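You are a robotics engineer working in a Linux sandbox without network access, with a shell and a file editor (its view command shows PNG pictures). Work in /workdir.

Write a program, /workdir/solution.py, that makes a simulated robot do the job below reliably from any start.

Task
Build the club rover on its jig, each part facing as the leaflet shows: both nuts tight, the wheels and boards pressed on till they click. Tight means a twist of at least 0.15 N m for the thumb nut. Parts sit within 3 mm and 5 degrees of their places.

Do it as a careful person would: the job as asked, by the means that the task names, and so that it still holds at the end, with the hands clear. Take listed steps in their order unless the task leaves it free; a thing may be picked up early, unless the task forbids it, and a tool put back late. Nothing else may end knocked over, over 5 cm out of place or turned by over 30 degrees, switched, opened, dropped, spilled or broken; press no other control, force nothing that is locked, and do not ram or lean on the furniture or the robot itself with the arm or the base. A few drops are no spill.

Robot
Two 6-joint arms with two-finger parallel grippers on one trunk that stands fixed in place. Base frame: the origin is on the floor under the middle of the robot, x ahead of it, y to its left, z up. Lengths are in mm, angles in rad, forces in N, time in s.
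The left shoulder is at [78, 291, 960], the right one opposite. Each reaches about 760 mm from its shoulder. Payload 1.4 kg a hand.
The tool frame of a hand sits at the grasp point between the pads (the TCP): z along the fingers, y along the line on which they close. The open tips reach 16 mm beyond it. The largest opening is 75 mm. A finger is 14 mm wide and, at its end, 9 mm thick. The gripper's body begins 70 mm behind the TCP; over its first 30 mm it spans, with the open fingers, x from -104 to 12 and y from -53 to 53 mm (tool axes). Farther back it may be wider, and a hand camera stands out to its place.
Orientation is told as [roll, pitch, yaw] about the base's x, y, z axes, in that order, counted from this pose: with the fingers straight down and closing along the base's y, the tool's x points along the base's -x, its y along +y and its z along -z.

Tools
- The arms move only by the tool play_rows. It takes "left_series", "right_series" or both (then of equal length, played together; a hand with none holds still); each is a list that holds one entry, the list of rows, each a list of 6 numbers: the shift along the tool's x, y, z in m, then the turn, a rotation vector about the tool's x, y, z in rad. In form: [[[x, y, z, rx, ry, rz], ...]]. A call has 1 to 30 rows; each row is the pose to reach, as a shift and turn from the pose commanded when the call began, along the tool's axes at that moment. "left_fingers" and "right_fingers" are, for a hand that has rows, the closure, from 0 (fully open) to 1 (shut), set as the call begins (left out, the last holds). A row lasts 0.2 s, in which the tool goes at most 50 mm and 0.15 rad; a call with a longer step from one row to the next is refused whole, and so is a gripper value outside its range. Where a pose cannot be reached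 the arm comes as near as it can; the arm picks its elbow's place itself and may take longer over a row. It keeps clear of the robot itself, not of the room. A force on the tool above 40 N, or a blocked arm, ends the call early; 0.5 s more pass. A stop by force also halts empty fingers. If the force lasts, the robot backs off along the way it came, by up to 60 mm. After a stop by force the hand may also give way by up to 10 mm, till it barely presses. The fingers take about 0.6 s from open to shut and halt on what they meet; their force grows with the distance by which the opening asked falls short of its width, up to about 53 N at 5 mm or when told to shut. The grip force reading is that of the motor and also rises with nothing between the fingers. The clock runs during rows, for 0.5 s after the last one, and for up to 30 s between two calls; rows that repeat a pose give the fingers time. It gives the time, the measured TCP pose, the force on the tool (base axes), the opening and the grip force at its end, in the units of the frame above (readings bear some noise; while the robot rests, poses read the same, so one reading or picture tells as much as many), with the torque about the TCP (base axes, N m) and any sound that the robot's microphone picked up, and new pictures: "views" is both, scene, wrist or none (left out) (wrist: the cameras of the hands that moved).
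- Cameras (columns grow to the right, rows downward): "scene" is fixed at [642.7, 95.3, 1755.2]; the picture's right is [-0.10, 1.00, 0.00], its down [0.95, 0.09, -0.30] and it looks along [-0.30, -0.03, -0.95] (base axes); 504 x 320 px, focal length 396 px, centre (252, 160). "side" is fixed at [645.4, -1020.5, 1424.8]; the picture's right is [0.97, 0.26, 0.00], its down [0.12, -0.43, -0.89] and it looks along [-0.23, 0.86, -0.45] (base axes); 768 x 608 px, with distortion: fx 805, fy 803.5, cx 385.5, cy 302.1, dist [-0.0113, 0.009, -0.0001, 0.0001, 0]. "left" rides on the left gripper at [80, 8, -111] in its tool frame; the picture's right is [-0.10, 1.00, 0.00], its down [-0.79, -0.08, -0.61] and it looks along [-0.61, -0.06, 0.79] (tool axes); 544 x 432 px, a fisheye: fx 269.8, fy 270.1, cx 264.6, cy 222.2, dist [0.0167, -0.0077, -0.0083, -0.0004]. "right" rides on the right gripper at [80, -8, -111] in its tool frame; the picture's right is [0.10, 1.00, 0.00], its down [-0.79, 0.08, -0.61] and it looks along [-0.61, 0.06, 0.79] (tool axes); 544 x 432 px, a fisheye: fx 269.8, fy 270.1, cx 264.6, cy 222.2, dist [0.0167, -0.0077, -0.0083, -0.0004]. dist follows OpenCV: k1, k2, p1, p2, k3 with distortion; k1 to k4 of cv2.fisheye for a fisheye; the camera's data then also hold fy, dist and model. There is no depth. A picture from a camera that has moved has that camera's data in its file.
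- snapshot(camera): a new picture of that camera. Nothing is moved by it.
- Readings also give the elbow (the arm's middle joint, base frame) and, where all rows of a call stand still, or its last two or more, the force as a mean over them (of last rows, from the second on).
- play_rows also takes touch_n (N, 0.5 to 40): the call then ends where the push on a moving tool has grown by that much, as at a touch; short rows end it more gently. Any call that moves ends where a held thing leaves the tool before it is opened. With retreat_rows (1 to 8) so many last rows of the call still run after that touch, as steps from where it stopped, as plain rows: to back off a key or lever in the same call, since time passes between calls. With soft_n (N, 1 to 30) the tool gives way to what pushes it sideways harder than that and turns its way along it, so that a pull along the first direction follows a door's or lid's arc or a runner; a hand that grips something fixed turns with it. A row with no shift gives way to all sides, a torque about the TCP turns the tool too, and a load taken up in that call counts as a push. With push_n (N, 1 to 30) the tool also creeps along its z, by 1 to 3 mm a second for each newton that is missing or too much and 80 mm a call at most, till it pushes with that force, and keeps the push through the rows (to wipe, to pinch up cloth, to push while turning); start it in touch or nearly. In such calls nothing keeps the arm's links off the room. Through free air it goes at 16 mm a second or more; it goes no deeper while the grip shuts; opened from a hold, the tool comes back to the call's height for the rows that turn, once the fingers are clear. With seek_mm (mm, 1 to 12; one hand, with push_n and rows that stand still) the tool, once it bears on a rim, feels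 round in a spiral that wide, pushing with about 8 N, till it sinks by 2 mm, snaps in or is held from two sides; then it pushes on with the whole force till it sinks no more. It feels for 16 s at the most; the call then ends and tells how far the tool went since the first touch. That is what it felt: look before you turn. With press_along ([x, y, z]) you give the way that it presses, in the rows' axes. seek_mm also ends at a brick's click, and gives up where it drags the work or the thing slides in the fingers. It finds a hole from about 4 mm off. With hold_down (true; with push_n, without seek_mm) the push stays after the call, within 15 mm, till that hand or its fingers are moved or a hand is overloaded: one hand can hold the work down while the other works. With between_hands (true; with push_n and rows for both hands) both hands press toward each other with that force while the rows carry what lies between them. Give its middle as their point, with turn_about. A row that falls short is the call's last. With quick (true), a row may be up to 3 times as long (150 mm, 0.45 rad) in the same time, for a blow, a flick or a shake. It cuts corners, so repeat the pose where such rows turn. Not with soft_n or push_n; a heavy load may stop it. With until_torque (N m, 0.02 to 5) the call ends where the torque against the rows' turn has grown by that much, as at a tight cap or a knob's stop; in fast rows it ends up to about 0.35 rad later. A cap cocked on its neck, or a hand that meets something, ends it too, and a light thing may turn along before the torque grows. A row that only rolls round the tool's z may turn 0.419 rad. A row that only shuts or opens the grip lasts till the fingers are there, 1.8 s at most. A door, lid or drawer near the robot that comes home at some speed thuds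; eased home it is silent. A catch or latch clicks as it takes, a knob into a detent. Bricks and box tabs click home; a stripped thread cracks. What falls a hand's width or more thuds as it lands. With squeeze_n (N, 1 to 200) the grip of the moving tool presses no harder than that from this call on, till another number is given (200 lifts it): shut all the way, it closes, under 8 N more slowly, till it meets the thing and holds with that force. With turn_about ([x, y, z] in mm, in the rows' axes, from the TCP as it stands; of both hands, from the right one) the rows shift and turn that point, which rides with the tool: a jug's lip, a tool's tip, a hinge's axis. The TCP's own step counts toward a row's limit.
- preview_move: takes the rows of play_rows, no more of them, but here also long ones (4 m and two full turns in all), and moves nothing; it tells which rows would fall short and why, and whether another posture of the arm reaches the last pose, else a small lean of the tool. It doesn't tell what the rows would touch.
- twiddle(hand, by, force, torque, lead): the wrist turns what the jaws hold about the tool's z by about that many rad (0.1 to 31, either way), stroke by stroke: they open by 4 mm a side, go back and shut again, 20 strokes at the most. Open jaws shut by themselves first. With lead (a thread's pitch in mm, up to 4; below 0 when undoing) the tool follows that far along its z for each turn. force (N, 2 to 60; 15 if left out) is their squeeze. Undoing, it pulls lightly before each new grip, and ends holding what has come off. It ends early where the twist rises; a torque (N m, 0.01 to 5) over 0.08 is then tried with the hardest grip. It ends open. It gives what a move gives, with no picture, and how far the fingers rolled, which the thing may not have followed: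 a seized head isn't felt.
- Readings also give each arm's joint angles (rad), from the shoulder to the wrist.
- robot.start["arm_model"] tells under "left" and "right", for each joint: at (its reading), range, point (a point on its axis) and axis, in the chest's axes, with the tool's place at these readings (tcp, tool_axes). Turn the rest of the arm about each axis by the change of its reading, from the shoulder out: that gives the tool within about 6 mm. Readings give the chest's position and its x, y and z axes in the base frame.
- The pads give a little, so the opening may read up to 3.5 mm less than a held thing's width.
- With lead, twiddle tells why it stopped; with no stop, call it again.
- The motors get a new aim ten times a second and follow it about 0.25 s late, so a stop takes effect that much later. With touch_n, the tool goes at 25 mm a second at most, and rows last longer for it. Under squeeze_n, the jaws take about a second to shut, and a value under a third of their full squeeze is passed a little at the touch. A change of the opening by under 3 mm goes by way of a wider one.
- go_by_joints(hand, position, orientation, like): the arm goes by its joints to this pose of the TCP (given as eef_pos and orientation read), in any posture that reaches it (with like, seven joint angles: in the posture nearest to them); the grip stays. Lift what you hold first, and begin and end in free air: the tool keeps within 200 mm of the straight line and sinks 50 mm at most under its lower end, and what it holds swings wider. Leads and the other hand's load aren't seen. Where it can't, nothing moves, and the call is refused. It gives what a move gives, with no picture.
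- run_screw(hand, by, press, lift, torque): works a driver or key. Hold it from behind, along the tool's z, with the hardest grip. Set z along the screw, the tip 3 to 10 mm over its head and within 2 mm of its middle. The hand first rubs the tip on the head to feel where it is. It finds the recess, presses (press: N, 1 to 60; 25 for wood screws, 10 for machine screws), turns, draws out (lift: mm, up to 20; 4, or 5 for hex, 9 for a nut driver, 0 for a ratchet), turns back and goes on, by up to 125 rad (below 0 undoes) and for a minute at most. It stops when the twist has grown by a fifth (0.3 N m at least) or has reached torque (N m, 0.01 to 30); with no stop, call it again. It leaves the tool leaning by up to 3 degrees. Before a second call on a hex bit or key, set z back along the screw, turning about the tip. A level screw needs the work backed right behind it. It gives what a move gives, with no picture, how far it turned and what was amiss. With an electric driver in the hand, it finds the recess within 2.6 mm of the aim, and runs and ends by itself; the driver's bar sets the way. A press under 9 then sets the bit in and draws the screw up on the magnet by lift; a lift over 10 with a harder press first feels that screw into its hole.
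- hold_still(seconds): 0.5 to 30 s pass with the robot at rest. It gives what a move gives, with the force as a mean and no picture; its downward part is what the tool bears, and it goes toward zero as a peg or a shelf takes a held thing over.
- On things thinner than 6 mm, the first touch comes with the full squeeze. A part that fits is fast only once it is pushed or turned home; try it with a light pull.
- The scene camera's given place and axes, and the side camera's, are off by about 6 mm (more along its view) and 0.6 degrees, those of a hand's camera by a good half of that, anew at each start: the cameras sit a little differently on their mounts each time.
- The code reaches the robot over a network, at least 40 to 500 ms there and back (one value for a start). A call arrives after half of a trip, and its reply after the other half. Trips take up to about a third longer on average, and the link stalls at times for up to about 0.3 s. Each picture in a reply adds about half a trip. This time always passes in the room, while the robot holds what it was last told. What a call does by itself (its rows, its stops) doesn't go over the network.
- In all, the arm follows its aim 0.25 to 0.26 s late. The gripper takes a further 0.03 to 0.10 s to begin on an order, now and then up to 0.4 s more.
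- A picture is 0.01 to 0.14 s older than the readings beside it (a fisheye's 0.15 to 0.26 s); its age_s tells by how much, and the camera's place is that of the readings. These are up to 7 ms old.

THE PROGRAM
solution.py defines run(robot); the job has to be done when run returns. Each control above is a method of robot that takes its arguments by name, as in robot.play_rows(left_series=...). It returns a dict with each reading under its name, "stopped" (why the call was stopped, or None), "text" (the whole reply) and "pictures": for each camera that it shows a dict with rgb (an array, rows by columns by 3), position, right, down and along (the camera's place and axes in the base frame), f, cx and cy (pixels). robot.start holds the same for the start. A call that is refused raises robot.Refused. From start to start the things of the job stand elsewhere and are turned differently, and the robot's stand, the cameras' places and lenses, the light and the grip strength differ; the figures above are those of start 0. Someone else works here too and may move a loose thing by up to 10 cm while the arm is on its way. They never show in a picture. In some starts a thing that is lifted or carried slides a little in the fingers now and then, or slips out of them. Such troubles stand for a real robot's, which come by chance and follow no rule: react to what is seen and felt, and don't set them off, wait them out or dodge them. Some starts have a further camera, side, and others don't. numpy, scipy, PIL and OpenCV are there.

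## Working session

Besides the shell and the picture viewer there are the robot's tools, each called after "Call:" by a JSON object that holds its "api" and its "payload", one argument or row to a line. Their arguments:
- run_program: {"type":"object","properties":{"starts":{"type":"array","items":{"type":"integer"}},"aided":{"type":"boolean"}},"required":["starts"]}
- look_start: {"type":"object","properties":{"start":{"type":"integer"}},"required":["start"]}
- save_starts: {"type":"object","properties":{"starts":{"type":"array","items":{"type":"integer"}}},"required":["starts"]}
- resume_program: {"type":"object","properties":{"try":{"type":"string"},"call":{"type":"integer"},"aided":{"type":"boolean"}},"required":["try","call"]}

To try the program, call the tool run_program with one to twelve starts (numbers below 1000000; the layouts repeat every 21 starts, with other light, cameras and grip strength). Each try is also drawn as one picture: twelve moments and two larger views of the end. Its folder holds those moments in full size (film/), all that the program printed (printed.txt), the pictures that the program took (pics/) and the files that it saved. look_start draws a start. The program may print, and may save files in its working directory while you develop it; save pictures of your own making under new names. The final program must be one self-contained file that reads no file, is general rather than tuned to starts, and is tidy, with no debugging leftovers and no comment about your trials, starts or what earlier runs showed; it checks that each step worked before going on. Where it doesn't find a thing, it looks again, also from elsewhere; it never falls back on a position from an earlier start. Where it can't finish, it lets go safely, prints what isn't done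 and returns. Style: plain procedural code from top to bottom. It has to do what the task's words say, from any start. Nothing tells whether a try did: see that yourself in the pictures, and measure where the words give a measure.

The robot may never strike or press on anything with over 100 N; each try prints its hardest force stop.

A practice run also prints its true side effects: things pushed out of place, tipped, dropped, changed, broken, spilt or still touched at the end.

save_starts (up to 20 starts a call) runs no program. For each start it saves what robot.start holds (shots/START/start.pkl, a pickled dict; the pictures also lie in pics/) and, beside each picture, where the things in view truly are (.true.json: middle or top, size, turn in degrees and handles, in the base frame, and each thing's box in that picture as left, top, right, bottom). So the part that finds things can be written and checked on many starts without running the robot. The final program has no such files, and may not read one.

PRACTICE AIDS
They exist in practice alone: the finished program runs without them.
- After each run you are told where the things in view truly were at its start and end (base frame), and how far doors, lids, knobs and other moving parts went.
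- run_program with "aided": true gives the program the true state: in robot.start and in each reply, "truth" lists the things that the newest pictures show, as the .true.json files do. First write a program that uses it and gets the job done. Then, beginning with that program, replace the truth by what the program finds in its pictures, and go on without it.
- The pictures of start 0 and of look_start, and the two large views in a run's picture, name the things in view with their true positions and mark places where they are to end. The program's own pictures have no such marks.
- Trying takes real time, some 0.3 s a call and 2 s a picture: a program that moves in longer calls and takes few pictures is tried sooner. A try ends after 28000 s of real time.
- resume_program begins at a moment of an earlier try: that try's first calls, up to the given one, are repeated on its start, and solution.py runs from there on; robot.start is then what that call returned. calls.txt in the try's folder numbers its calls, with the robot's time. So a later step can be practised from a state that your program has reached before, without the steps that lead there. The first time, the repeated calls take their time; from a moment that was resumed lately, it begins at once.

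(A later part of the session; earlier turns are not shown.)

View /workdir/v/a.png

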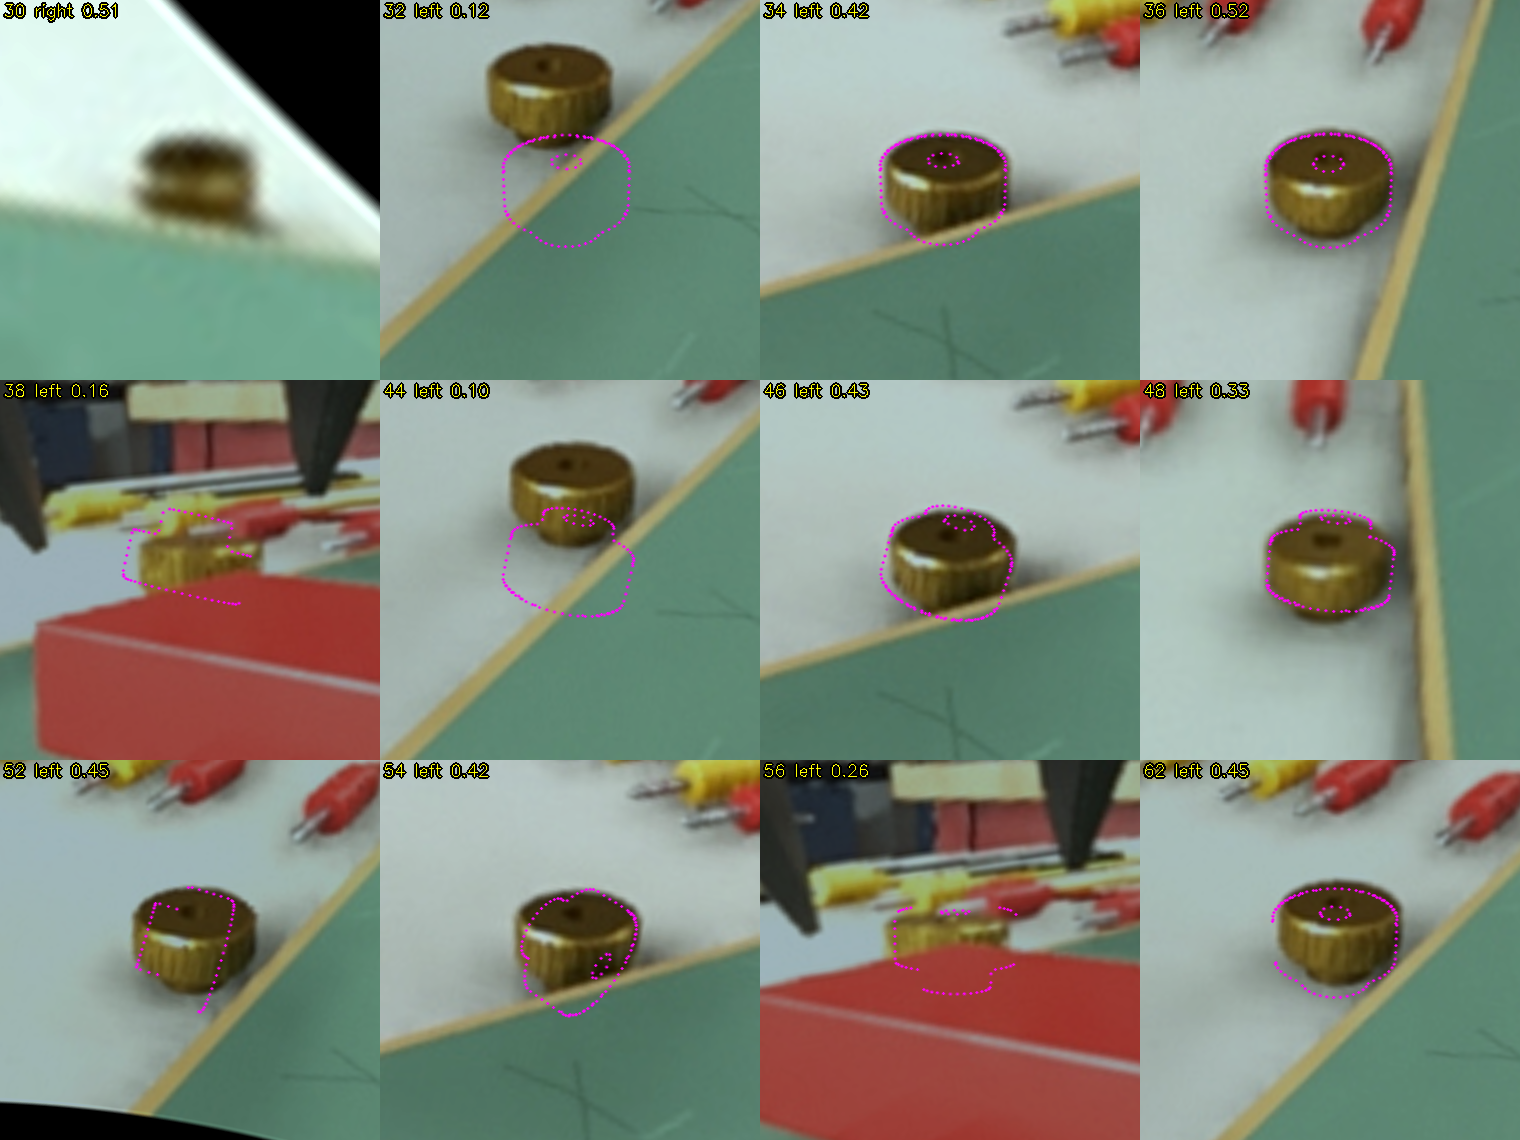

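```bash
cd /workdir; ls; ls dev dev/src; wc -l dev/src/*.py
```

```text
dev
pics
runs
shots
solution.py
start0
v
dev:
W.pkl
__pycache__
a.txt
b.txt
ba.pkl
ba.py
ba2.pkl
ba2.py
build.py
c2.py
cam.py
ch.pkl
crop.py
dv.py
e1.py
e2.py
e3.py
e4.py
e5.py
e6.py
e_tmp.py
ed.py
ex.py
f_ch.py
f_g.py
f_g2.py
f_g3.py
f_k.py
f_m.py
f_p.py
f_w.py
f_w2.py
j_plan_push.bak
kin.py
leaf.pkl
lg.sh
lib.py
mfit.py
mkposes.py
mksol.py
mont.py
o1.py
o2.py
pl.py
src
sub.py
t1.py
t10.py
t11.py
t12.py
t13.py
t14.py
t15.py
t16.py
t17.py
t18.py
t2.py
t20.py
t21.py
t22.py
t23.py
t24.py
t25.py
t3.py
t4.py
t5.py
t6.py
t7.py
t8.py
t9.py
t_cal.py
t_cal2.py
t_dir.py
t_jig.py
t_m.py
t_reach.py
t_x.py
tab.py
tr.py
tri.py
vis.py
vw.py
xp.py

dev/src:
a_geom.py
b_solid.py
c_models.py
c_parts.py
d_track.py
e_calib.py
g_clear.py
h_move.py
i_find.py
i_search.py
j_plan.py
k_handle.py
l_turn.py
m_main.py
   205 dev/src/a_geom.py
   108 dev/src/b_solid.py
    72 dev/src/c_models.py
   190 dev/src/c_parts.py
    72 dev/src/d_track.py
   182 dev/src/e_calib.py
    73 dev/src/g_clear.py
   261 dev/src/h_move.py
    87 dev/src/i_find.py
   315 dev/src/i_search.py
   242 dev/src/j_plan.py
   347 dev/src/k_handle.py
    70 dev/src/l_turn.py
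   112 dev/src/m_main.py
  2336 total
```

```bash
cd /workdir/dev/src; cat i_search.py
```

```text
# ---------------------------------------------------------------- searching the bench

SIGHTS = unit(np.array([np.cos(np.arange(200) * 2.39996), np.sin(np.arange(200) * 2.39996), np.tan(np.arcsin(np.linspace(-0.995, 0.995, 200)))]).T)
TONE_CORNER, TONE_STEP, TONE_CELLS, STRAY_SHARE = np.array([-6, -6, 9.2]), 0.2, (72, 56, 29), 1e-5
GLOSS = {"green": 1, "maroon": 1, "teal": 1, "blue": 1, "cell": 0.6, "copper": 0.5, "red": 0.3, "yellow": 0.3, "orange": 0.2, "black": 0.15}
UNKNOWN = model([box("paper", 470, (192, 560), (TABLE, TABLE + 0.1)), box("paper", (-700, -395), (70, 560), (TABLE, TABLE + 0.1)),
                 box("paper", (405, 700), (75, 560), (MAT, MAT + 0.1))], 50)


def view_of(job, target, earlier=()):
    """A close picture of a point, if possible from another side than the earlier ones. None if no hand can get one."""
    options = []
    for arm in job.arms.values():
        q, sights, fars = viewpoints(job, arm, target, (170, 200, 240, 290, 350, 430))
        cost = fars / 110 + 2 * np.maximum(sights[:, 2] + 0.65, 0) + 0.25 * norm(q - arm.q)
        for view in earlier:
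            cost += 6 * np.maximum(sights @ unit(target - view.pose[:3, 3]) - 0.7, 0)
        options += [(cost[index], arm, q[index]) for index in np.argsort(cost)[:24:4]]
    for _, arm, q in sorted(options, key=lambda option: option[0]):
        view = look_from(job, arm, q)
        if view is not None:
            return view
    return None


def survey(job, points):
    """Pictures from the hands that show each of these points well, and twice if that can be done."""
    options = []
    for arm in job.arms.values():
        q = np.concatenate([viewpoints(job, arm, point, (250, 310, 390, 480))[0] for point in points[::len(points) // 14 + 1]])
        options += [(arm, row) for row in q[::len(q) // 1500 + 1]]
    cameras = np.concatenate([true_tool(job, arm, np.reshape([q for a, q in options if a is arm], (-1, 6))) @ mount_pose(arm)
                              for arm in job.arms.values()])
    local = carry(inverse(cameras), points)
    across, down = np.arctan2(local[..., 0], local[..., 2]), np.arctan2(local[..., 1], np.hypot(local[..., 0], local[..., 2]))
    steep = np.minimum((cameras[:, None, 2, 3] - MAT) / norm(local) / 0.7, 1)
    worth = (np.hypot(across, down) < 0.82) * (down < -0.15) * (down > -0.62) * steep * np.minimum(330 / norm(local), 1) ** 2
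    wanted, chosen, views = np.ones(len(points)), [], []
    while len(chosen) < 14 and (worth @ wanted).max() > 0.016 * len(points) + 0.5:
        best = (worth @ wanted).argmax()
        chosen.append(options[best])
        wanted *= 1 - 0.75 * worth[best]
        worth *= np.minimum(norm(cameras[:, :3, 3] - cameras[best, :3, 3]) / 120, 1)[:, None]
    while chosen:
        arm, q = chosen.pop(np.argmin([norm(q - arm.q) + 100 * (arm.hand == "right") for arm, q in chosen]))
        views.append(look_from(job, arm, q))
    return [view for view in views if view is not None and view.sure]


def bench_points(middle=(0, 0), radius=1000):
    """Points just above the bench, where a loose part may lie."""
    points = np.mgrid[-420:421:30, -190:171:30, MAT + 10:MAT + 11].reshape(3, -1).T
    return points[norm(points[:, :2] - middle[:2]) < radius]


def find_leaflet(job, views):
    """Finds where the leaflet stands by the pictures on it, which are darker than the paper round them."""
    middles = np.array([(-153, 222), (-50, 215), (50, 132), (168, 142), (-140, 45), (-28, 52), (128, 50)])
    ring = turn(2, np.arange(10) * np.pi / 5)[:, :2, 0]
    flat = (middles[:, None] + np.array([16, 46])[:, None, None, None] * ring).reshape(-1, 2)
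    points = carry(shift(0, 0, TABLE) @ turn(0, np.radians(59.5)), np.c_[flat, np.zeros(len(flat))])
    poses = np.array([shift(x, y, 0) @ turn(2, np.radians(yaw)) for x in range(-120, 121, 5) for y in range(160, 206, 5) for yaw in range(-12, 13, 2)])
    total = np.zeros(len(poses))
    for view in views:
        pixels = project(view, carry(inverse(view.pose) @ poses, points))
        inner, outer = np.split(np.where(in_picture(view, pixels), np.log(sample(view.image, pixels).sum(-1) + 60), np.nan), 2, 1)
        total += np.nan_to_num(np.clip(outer - inner, -0.6, 0.6)).mean(1)
    print("leaflet", poses[total.argmax()][:2, 3], round(np.degrees(poses[total.argmax()][1, 0])), total.max().round(2), np.median(total).round(2))  #dbg
    if total.max() > 0.5 + max(np.median(total), 0):
        job.leaflet = [poses[total.argmax()]]


def tone_cells(tones):
    cells = np.clip((tones - TONE_CORNER) / TONE_STEP, 0, np.array(TONE_CELLS) - 1).astype(int)
    return np.ravel_multi_index(np.moveaxis(cells, -1, 0), TONE_CELLS)


@lru_cache(None)
def tone_shares():
    """How often each paint shows in each cell of tones under changing light, shade and gloss. The last row: anything at all."""
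    random, count, shares = np.random.default_rng(0), 20000, []
    for name, (*colour, spread) in PAINTS.items():
        light = np.exp(random.normal(0, 0.13 * spread ** 2, count)) * np.minimum(random.uniform(0.3, 2.2, count), 1)
        gloss = GLOSS.get(name, 0.02) * 260 * random.random(count) ** 6
        cells = tone_cells(tone(np.minimum(np.outer(light, colour) + gloss[:, None], 255)))
        counts = np.bincount(cells, minlength=np.prod(TONE_CELLS)).reshape(TONE_CELLS) / count
        shares.append(sum(share * gaussian_filter(counts, width / TONE_STEP) for share, width in ((0.7, 0.2), (0.3, 0.5))).ravel())
    return np.float32(shares + [np.mean(shares, 0) + 2 * STRAY_SHARE])


def backdrop(job, view, ways, others):
    """Along a 2-D array of rays: the cells of the picture's tones, how well known things explain them, and how far these are."""
    pixels = project(view, ways)
    cells = tone_cells(tone(sample(view.image, pixels)))
    depth, paint, thing, _ = cast([(UNKNOWN, EYE), (job.setting, EYE)] + others + view.near, view.pose, ways.reshape(-1, 3))
    depth, paint = np.where(thing == 0, 1e4, depth).reshape(cells.shape), np.where(thing == 0, -1, paint).reshape(cells.shape)
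    explained = np.max([cv2.dilate(np.uint8(paint == index), np.ones((3, 3))) * tone_shares()[index, cells] for index in np.unique(paint)], 0)
    return cells, explained, np.where(in_picture(view, pixels), depth, 0)


def evidence(cells, explained, paint):
    """Log of the odds that pixels show a paint rather than what is known to be there."""
    return np.clip(np.log((tone_shares()[paint, cells] + STRAY_SHARE) / (explained + STRAY_SHARE)), -2, 3)


def cluttered(points):
    """Whether points lie among the tools and leads beside the mat."""
    return (np.abs(points[..., 0]) > 410) & (points[..., 1] > 55)


def likely_spots(job, kind, views, others, count):
    """Points just above the bench where the pictures show most of a part's telling colours."""
    grid = np.moveaxis(np.mgrid[-480:481:4, -196:241:4], 0, -1)
    floor = height_map(job, job.parts)[0][grid[..., 1] - MAP_CORNER[1], grid[..., 0] - MAP_CORNER[0]]
    points = np.dstack([grid, np.minimum(floor, DECK) + 10])
    total, weights = 0, 0.3
    for view in views:
        local = carry(inverse(view.pose), points)
        cells, explained, depth = backdrop(job, view, unit(local), others)
        weight = (depth > norm(local) - 15) * np.minimum(300 / norm(local), 1.5) ** 3
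        odds = np.max([evidence(cells, explained + 0.5 * tone_shares()[-1, cells], PAINT_INDEX[paint]) for paint in kind.telling], 0)
        total, weights = total + weight * np.maximum(odds, 0) ** 2, weights + weight
    heat, spots = cv2.GaussianBlur(total / weights, (0, 0), kind.radius / 10) * np.where(cluttered(grid), 0.05, 1), []
    job.heat = heat.copy()  #dbg
    while len(spots) < count and (not spots or heat.max() > 0.15 * spots[0][1]):
        spots.append((points[np.unravel_index(heat.argmax(), heat.shape)], heat.max()))
        heat[norm(grid - spots[-1][0][:2]) < 1.3 * kind.radius + 10] = 0
    return [spot for spot, _ in spots]


def appearances(kind):
    """For each direction of sight: evenly spread points on the part as it looks from there, their paints, and its area."""
    if kind.looks is None:
        points, paints, areas = [], [], []
        grid = np.mgrid[-1.3:1.3:44j, -1.3:1.3:44j, 60:61].reshape(3, -1).T
        for sight in SIGHTS:
            axes = Rotation.align_vectors([sight], [UP])[0].as_matrix()
            eye = pose_of(axes, kind.middle - 60 * kind.radius * sight)
            depth, paint, thing, _ = cast([(kind.shape, EYE)], eye, unit(grid))
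            seen = np.flatnonzero(thing == 0)
            chosen = seen[(np.arange(110) * 0.618034 % 1 * len(seen)).astype(int)]
            points.append(carry(eye, unit(grid)[chosen] * depth[chosen, None]))
            paints.append(paint[chosen])
            areas.append(len(seen) * (kind.radius * 2.6 / 43) ** 2)
        kind.looks = np.float32(points), np.array(paints), np.array(areas)
    return kind.looks


def patch_about(job, view, kind, spot, others):
    """The evidence for each of a part's paints round a spot, as a pinhole camera aimed there would see it: a pixel a mm."""
    toward = carry(inverse(view.pose), spot)
    far, half = norm(toward), int(1.3 * kind.radius + 25)
    aim = pose_of(Rotation.align_vectors([toward], [UP])[0].as_matrix(), (0, 0, 0))
    ways = np.moveaxis(np.mgrid[-half:half + 1, -half:half + 1], 0, -1)
    ways = unit(np.dstack([ways, np.full(ways.shape[:2], far)]))
    cells, explained, depth = backdrop(job, view, carry(aim, ways), others)
    odds = np.zeros((len(PAINTS),) + depth.shape, np.float32)
    for paint in {solid.paint for solid in kind.shape.solids}:
        odds[paint] = evidence(cells, explained, paint)
    middle = depth[half - 12:half + 13, half - 12:half + 13]
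    return Record(view=view, pose=view.pose @ aim, far=far, half=half, odds=odds, depth=depth * ways[..., 2],
                  worth=(middle > far - 30).mean() / far)


def colour_score(kind, patches, poses):
    """The evidence for a part at each of these poses, as an area."""
    points, paints, areas = appearances(kind)
    total = 0
    for patch in patches:
        local = np.float32(inverse(patch.pose) @ poses)
        look_ = (local[:, 2, :3] @ SIGHTS.T).argmax(1)
        seen = carry(local, points[look_])
        cells = np.clip(seen[..., :2] * (patch.far / seen[..., 2:]) + patch.half + 0.5, 0, 2 * patch.half).astype(np.int32)
        odds = patch.odds[paints[look_], cells[..., 0], cells[..., 1]] * (seen[..., 2] < patch.depth[cells[..., 0], cells[..., 1]] + 3)
        total = total + odds.mean(1) * areas[look_] * patch.worth
    return total / sum(patch.worth for patch in patches)


def differences(kind, pose, poses):
    """How far a part's outline would have to move from one pose to each of the others."""
    middles = norm(carry(poses, kind.middle[None])[:, 0] - carry(pose, kind.middle))
    cosines = (np.einsum("tij,nij->tn", (pose @ kind.turns)[:, :3, :3], poses[:, :3, :3]).max(0) - 1) / 2
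    return middles + kind.radius * np.arccos(np.clip(cosines, -1, 1))


def distinct_best(kind, poses, scores, count, spacing):
    chosen, scores = [], scores.copy()
    while len(chosen) < count and scores.max() > -np.inf:
        chosen.append(scores.argmax())
        scores[differences(kind, poses[chosen[-1]], poses) < spacing * kind.radius] = -np.inf
    return poses[chosen]


def search_pose(job, part, views, spot, others):
    """The pose near a spot in which a part explains the pictures best, with the fit's quality. None if the spot isn't seen."""
    kind, random = part.kind, np.random.default_rng(0)
    views = sorted(views, key=lambda view: norm(view.pose[:3, 3] - spot))
    views = [view for view in views if in_picture(view, project(view, carry(inverse(view.pose), spot)))][:6]
    patches = sorted((patch_about(job, view, kind, spot, others) for view in views), key=lambda patch: -patch.worth)[:4]
    patches = [patch for patch in patches if patch.worth > 1e-3]
    if not patches:
        return None
    lying = np.array([turn(2, yaw) @ rest.pose for rest in kind.rests for yaw in np.radians(np.arange(0, 360, 15))])
    poses = np.tile(EYE, (5000, 1, 1))
    poses[:, :3, :3] = Rotation.random(len(poses), random_state=1).as_matrix()
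    poses[:2500, :3, :3] = lying[np.arange(2500) % len(lying), :3, :3]
    poses[:, :3, 3] = spot + random.normal(0, 2 + kind.radius / 6, (len(poses), 3)) - poses[:, :3, :3] @ kind.middle
    poses[:, 2, 3] -= clearance(height_map(job, job.parts)[0], poses, kind.shape.corners[::2])
    poses = distinct_best(kind, poses, colour_score(kind, patches, poses), 32, 0.5)
    for size in np.geomspace(1, 0.15, 12):
        nudges = np.tile(EYE, (len(poses), int(900 / len(poses)), 1, 1))
        steps = random.normal(0, size, nudges[:, 1:].shape[:2] + (6,)) * (3, 3, 3, 0.16, 0.16, 0.16)
        nudges[:, 1:, :3, :3] = Rotation.from_rotvec(steps[..., 3:].reshape(-1, 3)).as_matrix().reshape(steps.shape[:2] + (3, 3))
        nudges[:, 1:, :3, 3] = steps[..., :3]
        tried = poses[:, None] @ shift(kind.middle) @ nudges @ shift(-kind.middle)
        scores = colour_score(kind, patches, tried.reshape(-1, 4, 4)).reshape(tried.shape[:2])
        poses = distinct_best(kind, tried[np.arange(len(tried)), scores.argmax(1)], scores.max(1), max(4, int(0.8 * len(tried))), 0.4)
    scene, fits = [(job.setting, EYE)] + others, []
    for pose in poses:
        found = fit_edges(kind.shape, pose, [patch.view for patch in patches], scene, (3, 3, 3, 0.15, 0.15, 0.15), (4, 2), shift(kind.middle))
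        found.colour = colour_score(kind, patches, found.pose[None])[0] / appearances(kind)[2].mean()
        found.quality, found.views = found.score * max(found.colour, 0), [patch.view for patch in patches]
        fits.append(found)
    job.fits = fits  #dbg
    best = max(fits, key=lambda found: found.quality)
    rivals = [found.quality for found in fits if differences(kind, best.pose, found.pose[None])[0] > 0.5 * kind.radius]
    best.lead = best.quality / max(rivals + [0.01])
    return best


def presence(job, part, pose, view):
    """How well one picture shows a part at a pose: the share of its outline that is found, and the evidence of its colours."""
    kind, others = part.kind, known_parts(job, part)
    patch = patch_about(job, view, kind, carry(pose, kind.middle), others)
    patch.worth = 1
    edges = fit_edges(kind.shape, pose, [view], surroundings(job, part), (0.5, 0.5, 0.5, 0.01, 0.01, 0.01), (2,), shift(kind.middle))
    return np.array([edges.score, colour_score(kind, [patch], pose[None])[0] / appearances(kind)[2].mean()])


def convincing(found):
    return found is not None and (found.score > 0.33 and found.colour > 0.6 or found.score > 0.43 and found.colour > 0.3)


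def look_closely(job, part, spot, views):
    """Takes close pictures of a spot from several sides, until they show the part there or show that it isn't."""
    close, found = [], None
    for count in range(4):
        close += [view for view in [view_of(job, spot, close)] if view is not None]
        if count:
            found = search_pose(job, part, close + views, spot, known_parts(job, part))
            print(" closely", part.name, spot.round(), found and np.round([found.score, found.colour, found.lead], 2))  #dbg
            if found is None or found.quality < 0.1 * count or (convincing(found) and found.lead > 1.15):
                break
            spot = carry(found.pose, part.kind.middle)
    return found


def note_place(job, part, found):
    part.pose = refit_lying(job, part, found.pose, found.views, (3, 2)).pose
    part.views, part.spot = found.views, carry(part.pose, part.kind.middle)
    part.plain = found.lead > 1.3 and found.quality > 0.55 and (part.kind in (WHEEL, CLAMP) or laid_flat(job, part, part.pose) is not None)


def find_part(job, part, views):
    """Looks for a part in these pictures, and has a closer look where they leave doubt. Tells whether it was found."""
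    others, doubtful = known_parts(job, part), []
    for spot in likely_spots(job, part.kind, views, others, 3):
        found = search_pose(job, part, views, spot, others)
        convincing(found) or print(" find", part.name, spot.round(), found and np.round([found.score, found.colour, found.lead], 2))  #dbg
        if convincing(found):
            note_place(job, part, found)
            return True
        doubtful.append(spot)
    for spot in doubtful:
        found = look_closely(job, part, spot, views)
        if convincing(found):
            note_place(job, part, found)
            return True
    return False


def find_parts(job, views):
    """Finds the parts that have no pose. Of two alike, the one that lies farther left is to go on the left."""
    for kind in (MOTOR, CLAMP, BATTERY, LINE_SENSOR, WHEEL, CONTROLLER, SONAR, NUT):
        missing = [part for part in job.parts if part.kind is kind and part.pose is None]
        if all([find_part(job, part, views) for part in missing]) and len(missing) == 2 and missing[0].spot[0] > missing[1].spot[0]:
            first, second = [{key: vars(part)[key] for key in ("pose", "views", "spot", "plain")} for part in missing]
            vars(missing[0]).update(second)
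            vars(missing[1]).update(first)


def locate(job, part):
    """Makes sure of how a loose part lies. If it isn't where it was, it is sought round about, then on the whole bench."""
    if part.pose is not None and part.plain:
        return
    for radius in (0, 140, 1000, 1000)[0 if part.spot is not None else 2:]:
        if radius:
            part.pose = None
            views = survey(job, bench_points(UP if part.spot is None else part.spot, radius))
            if not find_part(job, part, views):
                continue
        found = look_closely(job, part, part.spot, part.views)
        if convincing(found):
            return note_place(job, part, found)
    part.pose = None
    raise Trouble(f"the {part.name} is nowhere to be seen")


def lose_sight_of(part):
    """What was known about a part's pose no longer holds."""
    part.views, part.plain = [], False
    if part.pose is not None:
        part.spot = carry(part.pose, part.kind.middle)
```

```bash
cd /workdir/dev/src; cat k_handle.py
```

```text
# ---------------------------------------------------------------- picking up and laying down

def between_pads(grasp, tool):
    """The pose that a part takes in the hand: the pads set its side and two of its angles."""
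    step = to_step(inverse(grasp) @ tool) * (1, 0, 1, 0, 1, 0)
    return inverse(grasp @ from_step(step))


def close_on(job, arm, part, move):
    """Brings the open fingers from their standoff round the part and shuts them. Gives the part's pose in the hand."""
    goal = part.pose @ move.grasp
    creep(job, arm, goal @ shift(0, 0, -14))
    hover(job, arm, goal, 1.1, 4)
    tool = inverse(part.pose) @ actual(job, arm)
    print(" close", rel(actual(job, arm), goal)[:3], end=" ")  #dbg
    stay(job, arm, 3 if move.true is None else 7, 0, squeeze_n=200 if move.true is None else 20)
    print("gap", arm.gap, move.width)  #dbg
    true = move.true or move
    if not true.width - 5 < arm.gap < move.width + 2.5:
        raise Trouble(f"the {part.name} is not between the fingers")
    turned = np.clip((move.width - arm.gap) / max(move.width - true.width, 1), 0, 1)
    return between_pads(between(move.grasp, true.grasp, 11)[int(10 * turned)], tool)


def confirm_place(job, arm, part):
    """Looks whether the part still lies where the hand is about to reach for it, and how exactly."""
    view = hands_seen_from(job, look(job, arm))
    found = refit_lying(job, part, part.pose, [view] + part.views[:2])
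    there = presence(job, part, found.pose, view)
    print(" refit", round(found.score, 2), there.round(2), rel(found.pose, part.pose), end="")  #dbg
    if there[0] < 0.2 and there[1] < 0.8 or there[0] < 0.36 and there.prod() < 0.15:
        raise Trouble(f"the {part.name} is not where it was")
    part.pose = found.pose


def pick(job, part, move):
    arm = move.arm
    print("##", part.name, arm.hand, move.width, show(move.start @ move.grasp), f"LOOSE {move.spare:.1f}" if move.true else show(move.goal @ move.grasp) if hasattr(move, "goal") else "LIFT", round(move.cost, 1), "t", job.robot.last["time_s"])  #dbg
    part.pose = move.start
    travel_to(job, arm, part.pose @ move.grasp @ shift(0, 0, -STANDOFF), opening_for(move.width))
    confirm_place(job, arm, part)
    arm.grip = close_on(job, arm, part, move)
    arm.held, arm.width, part.origin = part, (move.true or move).width, part.pose
    lose_sight_of(part)
    if way_to_go(job, part) is None:
        glide(job, arm, shift(0, 0, 25) @ commanded(job, arm), 12)


def check_grip(job, arm, views, askew=False):
    if arm.gap < arm.width - 6:
        raise Trouble(f"the {arm.held.name} has slipped out")
    found = refit_widely(job, arm.held, arm.held.pose, views, 4, 0.2) if askew else refit_held(job, arm, views)
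    grip = inverse(actual(job, arm)) @ found.pose
    print(" grip", round(found.score, 2), found.count, rel(grip, arm.grip))  #dbg
    if found.score * found.count > 8:
        arm.grip, arm.held.pose = grip, found.pose


def hand_over(job, giver, move):
    """Holds the part out for the other hand, which takes it with the grasp of `move`."""
    part, taker = giver.held, move.arm
    park(job, taker)
    travel_to(job, giver, move.start @ inverse(giver.grip))
    check_grip(job, giver, [look(job, giver)])
    travel_to(job, taker, part.pose @ move.grasp @ shift(0, 0, -STANDOFF - 15), opening_for(move.width))
    for back in (STANDOFF, 24):
        creep(job, taker, part.pose @ move.grasp @ shift(0, 0, -back))
        found = refit_widely(job, part, part.pose, [hands_seen_from(job, look(job, taker))], 5, 0.04)
        print(" offered", round(found.score, 2), found.count, rel(found.pose, part.pose))  #dbg
        if found.score < 0.25:
            raise Trouble(f"the {taker.hand} hand does not see the {part.name} in the other")
        giver.grip, part.pose = inverse(actual(job, giver)) @ found.pose, found.pose
    taker.grip = close_on(job, taker, part, move)
    taker.held, taker.width = part, move.width
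    release(job, giver, 8)
    park(job, giver)
    check_grip(job, taker, [look(job, taker)])


def relax(job, arm):
    """Takes the load off the hand where it stands."""
    play(job, arm, np.linspace(aimed(arm), arm.q + arm.lead, 4)[1:])


def release(job, arm, most=26):
    """Opens the fingers, as far as there is room, and draws them back."""
    part, arm.held = arm.held, None
    tool, heights = actual(job, arm), height_map(job, [part])[0]
    room = [clearance(heights, tool, pad_points(arm.gap + more)) for more in range(0, most + 2, 2)]
    more = max(8, 2 * np.argmin(np.r_[room, -99] > min(room[0], 1) - 0.5) - 4)
    stay(job, arm, 3, min(75, arm.gap + more))
    for back in (12, STANDOFF):
        with suppress(Trouble):
            creep(job, arm, tool @ shift(0, 0, -back))
    return part


def lay_down(job, arm, pose):
    travel_to(job, arm, shift(0, 0, 20) @ pose @ inverse(arm.grip))
    check_grip(job, arm, [look(job, arm)])
    for height in (7, -0.5):
        creep(job, arm, shift(0, 0, height) @ pose @ inverse(arm.grip))
    arm.held.pose = pose
    lose_sight_of(release(job, arm, 16))


def put_aside(job, arm):
    """Lays the held part down on the mat as the grip allows, if possible so that it can go straight on to its place from there."""
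    part, maps = arm.held, height_map(job, [arm.held])
    held = Record(poses=inverse(arm.grip)[None], widths=np.array([arm.gap + 1]).round(), costs=np.zeros(1))
    as_it_lay = pose_of(part.origin[:3, :3], -part.origin[:3, :3] @ part.kind.middle)
    as_it_lay[2, 3] += MAT - carry(as_it_lay, part.kind.shape.corners)[:, 2].min()
    stops = [(shift(*spot, 0) @ turn(2, yaw) @ as_it_lay, 9) for spot in free_spots(job, part, maps) for yaw in np.arange(12) * np.pi / 6]
    stops += set_downs(job, part, maps)
    options = [(risk + cost[0] + lift, poses[0]) for pose, risk in stops for lift in (0, 3)
               for cost, poses in [grasp_costs(job, arm, held, shift(0, 0, lift) @ pose @ part.kind.turns, maps)] if np.isfinite(cost[0])]
    grasps = some_grasps(grasps_for(part.kind), thinned(grasps_for(part.kind).costs, 500))
    to_go = next(for_both_arms(job, seat_costs, part, grasps, maps))

    def whole_cost(option):
        takes = next(for_both_arms(job, grasp_costs, grasps, option[1] @ part.kind.turns[::3], maps))
        return option[0] + min((takes + to_go).min(), 10 - 8 * np.isfinite(takes).mean())
    lay_down(job, arm, min(sorted(options, key=lambda option: option[0])[:30], key=whole_cost, default=(0, part.origin))[1])


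def watch(job, arm, part):
    """The other hand's view of a part from the side while this hand works there, or None."""
    other, tool = job.arms[OTHER[arm.hand]], actual(job, arm)
    target = carry(part.pose, part.kind.middle)
    q, sights, fars = viewpoints(job, other, target, (180, 220, 260, 310, 370))
    free = np.flatnonzero(arms_apart(job, other, q, arm.q) > 48)
    q, sights, fars = q[free], sights[free], fars[free]
    own = unit(target - (tool @ mount_pose(arm))[:3, 3])
    scene = [(PALM, tool), (model(finger_solids(arm.gap), 20), tool)] + known_parts(job, part)
    spots = carry(part.pose, part.kind.shape.corners[::len(part.kind.shape.corners) // 7]) * 0.9 + 0.1 * target
    hidden = np.mean([cast(scene, shift(spot), -sights)[0] < 500 for spot in spots], 0)
    cost = fars / 150 - 1.5 * norm(np.cross(sights, own)) + 0.15 * norm(q - other.q) + 2 * hidden + 3 * np.abs(sights[:, 2] + 0.6)
    for index in np.argsort(cost)[:6]:
        if route(job, other, q[index]) is not None:
            print(" watch", fars[index], round(hidden[index], 1), sights[index].round(1), end="")  #dbg
            return look_from(job, other, q[index])
    return None


# ---------------------------------------------------------------- putting in

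MOST_LEAD = 70.0
FEELING_SPOTS = np.array([(radius * np.cos(2.4 * n), radius * np.sin(2.4 * n)) for n, radius in enumerate((0, 1.2, 1.2, 1.4, 1.6, 1.8))])


def way_left(job, arm, seat):
    """How far the held part still is from its seat, along its way in."""
    return (job.chassis @ seat - arm.held.pose)[:3, 3] @ arm.held.way


def on_way(job, arm, seat, left):
    """The tool's pose when the held part is still `left` mm from its seat, which is given in the chassis' frame."""
    return shift(-arm.held.way * left) @ job.chassis @ seat @ inverse(arm.grip)


def press(job, arm, tools, forces):
    """Plays tool poses while the soft joints press the held part on with these forces."""
    part = arm.held
    q = joints_for(job, arm, np.array(tools))
    give = [force_offset(job, arm, q[-1], carry(part.pose, part.plug), force) for force in np.eye(3)]
    return play(job, arm, q + arm.lead + np.array(forces) @ give)


def is_in(job, arm, seat):
    return clicked(job) or way_left(job, arm, seat) < arm.held.stroke - arm.held.drop - arm.held.sink


def corner_first(job, arm, seat):
    """Dips one corner of the held part into its bay, slides it into the bay's corner and levels it there."""
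    part, maps = arm.held, height_map(job, [arm.held])
    at_rim, options = on_way(job, arm, seat, part.stroke - part.drop), []
    for toward in np.array([(x, y, 0) for x in SIDES for y in SIDES[part.kind is MOTOR:]]):
        low = (at_rim @ arm.grip)[:3, 3] + (toward - UP) * part.foot
        slant = np.array([0, 0, 0, -0.065 * toward[1], 0.13 * toward[0], 0])
        deepest = shift(low - 3 * UP) @ from_step(slant) @ shift(-low) @ at_rim
        room = np.minimum([clearance(maps[1], deepest, pad_points(arm.gap)), clearance(maps[1], deepest, body_points(arm.gap)) - 4,
                           solve(job, arm, shift(7 * UP + 4 * toward) @ deepest)[1] * 60], 3)
        options.append((norm(low - at_rim[:3, 3]) / 30 - room.min() - 0.2 * room.sum(), toward, low, slant))
    _, toward, low, slant = min(options, key=lambda option: option[0])

    def tool(offset, share=1.0):
        return shift(low + offset) @ from_step(share * slant) @ shift(-low) @ at_rim
    start, end = -toward * (2.5, 3.5, 0), 4 * toward
    hover(job, arm, tool(start + 4 * UP), (1.2, 1.8, 2), 3, arm.grip)
    print("  hover", toward[:2], rel(part.pose, tool(start + 4 * UP) @ arm.grip)[:3], end="")  #dbg
    offsets = np.r_[np.linspace(start + 4 * UP, start - 3 * UP, 6)[1:], np.linspace(start, end, 7)[1:] - 3 * UP]
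    tools = [tool(offset) for offset in offsets] + [tool(end - (4 - share) * UP, share) for share in np.linspace(1, 0, 7)[1:]]
    press(job, arm, tools, np.outer([0, 0, 0, 0.8, 1.6] + [2] * 12, -UP))
    print(" level", rel(part.pose, job.chassis @ seat)[:3], end="")  #dbg
    there = (part.pose - at_rim @ arm.grip)[:3, 3] * (1, 1, 0) - 0.5 * toward
    press(job, arm, [tool(offset - 5.5 * UP, 0) for offset in np.linspace(end, there, 4)[1:]], [-2 * UP] * 3)
    print(" end", rel(part.pose, job.chassis @ seat), is_in(job, arm, seat))  #dbg
    return is_in(job, arm, seat)


def feel_in(job, arm, seat, aside):
    """Sets the held part on the rim of its place, a little `aside`, and feels about, pressing lightly, until it slips in."""
    part = arm.held
    rim, level = part.stroke - part.drop, part.way == 0
    aim = shift(aside @ np.eye(3)[level]) @ seat
    hover(job, arm, on_way(job, arm, aim, rim + 3), np.where(level, 0.7, 1.5), 4, arm.grip @ shift(part.plug))
    print("  hover", rel(part.pose, job.chassis @ seat), end="")  #dbg
    press(job, arm, [on_way(job, arm, aim, rim + left) for left in (2, 1, 0, -1, -2, -3, -3)], np.outer((0, 0, 0, 0, 0.5, 1, 1.6), part.way))
    lead, drag = np.zeros(3), 2.0
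    for spot in FEELING_SPOTS[:5] @ np.eye(3)[level] + carry(job.chassis @ seat, part.plug):
        print(" ", rel(part.pose, job.chassis @ seat)[:3], end="")  #dbg
        if is_in(job, arm, seat):
            break
        way = unit((spot - carry(part.pose, part.plug)) * level)
        leads = np.linspace(lead, spot - carry(job.chassis @ seat, part.plug) + drag * way, 5)[1:]
        press(job, arm, [shift(step) @ on_way(job, arm, seat, rim - 3) for step in leads], [1.3 * part.way] * 4)
        lead, drag = leads[-1], np.clip(drag + 0.7 * (spot - carry(part.pose, part.plug)) @ way, 0.5, 5)
    print(" ", is_in(job, arm, seat))  #dbg
    return is_in(job, arm, seat)


def push_home(job, arm, seat):
    """Presses the held part home; a part that should click is pressed harder until it does. Tells whether it is home."""
    part = arm.held
    yielding = force_offset(job, arm, arm.q, carry(part.pose, part.plug), part.way)
    most = MOST_LEAD / apart(actual(job, arm), true_tool(job, arm, arm.q + yielding))[0]
    for force in np.unique(np.minimum(part.forces, most)):
        if clicked(job):
            break
        aside = (part.pose - job.chassis @ seat)[:3, 3] * (part.way == 0)
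        goal = shift(0.7 * aside) @ on_way(job, arm, seat, -part.drop if part.clicks else 0)
        press(job, arm, [goal] * 3, np.outer((0.7, 0.85, 1), force * part.way))
        print("  push", round(force, 1), rel(part.pose, job.chassis @ seat)[:3], *job.heard, end="")  #dbg
    print()  #dbg
    return clicked(job) or not part.clicks


def clicked(job):
    """Whether the last thing heard since the part came to its place was a click rather than a coming off."""
    sounds = [sound for sound in job.heard if sound in ("snap", "click", "pop")]
    return bool(sounds) and sounds[-1] != "pop"


def measure(job, arm, watched):
    """Looks at the held part and the chassis with both hands' cameras."""
    views = [look(job, arm)] + ([hands_seen_from(job, look(job, job.arms[OTHER[arm.hand]]))] if watched else [])
    refit_chassis(job, views)
    if arm.held is not None:
        check_grip(job, arm, views)
    return views


def off_home(job, part):
    """How far a part is from its place along its way in and across it, and by how many degrees it is turned."""
    homes = job.chassis @ part.home @ part.kind.turns
    angle = apart(homes, part.pose)[1].min()
    if part.kind.round_about is not None:
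        angle = np.degrees(np.arccos(min(homes[0, :3, part.kind.round_about] @ part.pose[:3, part.kind.round_about], 1)))
    left = (homes[0] - part.pose)[:3, 3]
    return left @ part.way, norm(left * (part.way == 0)), angle


def way_to_go(job, part):
    """For a nut on its stud, a wheel on its shaft or a board in its socket, the way that is left. Else None."""
    along, across, angle = off_home(job, part)
    engaged = (part.clicks or part.kind is NUT) and -3 < along < part.stroke - 1.5 and across < 2.5 and angle < 8
    return along if engaged else None


def put_in(job, arm, goal):
    """Brings the held part into its place, lets go and looks where it has come to rest."""
    part, seat, views = arm.held, inverse(job.chassis) @ goal, []
    job.heard = []
    if way_to_go(job, part) is None:
        travel_to(job, arm, on_way(job, arm, seat, part.stroke - part.drop + 8))
        views = [look(job, arm)]
        check_grip(job, arm, views)
        views += [view for view in [watch(job, arm, part)] if view]
        refit_chassis(job, views)
        check_grip(job, arm, views)
        for attempt, aside in enumerate(FEELING_SPOTS[[0, 0, 1, 2, 3, 0, 4, 5]]):
            if attempt:
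                creep(job, arm, on_way(job, arm, seat, part.stroke - part.drop + 7))
                measure(job, arm, len(views) > 1)
            if corner_first(job, arm, seat) if part.foot else feel_in(job, arm, seat, aside):
                if push_home(job, arm, seat):
                    break
                relax(job, arm)
                measure(job, arm, len(views) > 1)
                if (way_to_go(job, part) or 9) < 3.5:
                    break
        else:
            creep(job, arm, on_way(job, arm, seat, part.stroke - part.drop + 9))
            raise Trouble(f"the {part.name} does not go in")
    else:
        push_home(job, arm, seat)
    relax(job, arm)
    release(job, arm)
    part.pose = job.chassis @ shift(-part.way * 5 * (part.kind is NUT)) @ pose_of(seat[:3, :3], part.home[:3, 3])
    if part.kind is CLAMP:
        homes = job.chassis @ part.home @ part.kind.turns
        part.pose = homes[apart(homes, part.pose)[1].argmin()]
    part.fast = clicked(job)
    check_place(job, part, measure(job, arm, len(views) > 1))


def check_place(job, part, views):
    """Finds a part at or near its place and notes whether it is done."""
    found = refit(job, part, part.pose, views)
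    part.pose = found.pose
    lose_sight_of(part)
    along, across, angle = off_home(job, part)
    print(" END", round(found.score, 2), np.round([along, across, angle], 1), "chassis", rel(job.chassis @ shift(0, 0, DECK), shift(0, 0, DECK))[[0, 1, 5]], job.heard)  #dbg
    part.plain = found.score > 0.3 and way_to_go(job, part) is not None
    if part.clicks:
        part.done = part.fast
    else:
        part.done = (part.fast or part.kind is not NUT) and found.score > 0.25 and abs(along) < 2 and across < 2.6 and angle < 4.5
    if part.done and part.clicks:
        part.pose = job.chassis @ part.home


def fetch(job, part, move):
    """Takes a part from an awkward place to the open mat."""
    if move is None:
        raise Trouble(f"no hand can get at the {part.name}")
    pick(job, part, move)
    check_grip(job, move.arm, [look(job, move.arm)], askew=move.true is not None)
    put_aside(job, move.arm)


def move_part(job, part):
    """Takes a part to its place, or to where it can be grasped better."""
    move = plan_move(job, part)
    if move is None:
        return fetch(job, part, plan_fetch(job, part))
    pick(job, part, move)
    if move.taker is not None:
        print("## over to", move.taker.width, show(move.taker.start @ move.taker.grasp), show(move.taker.goal @ move.taker.grasp))  #dbg
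        hand_over(job, move.arm, move.taker)
        move = move.taker
    if move.final:
        put_in(job, move.arm, move.goal)
    else:
        lay_down(job, move.arm, move.goal)
```

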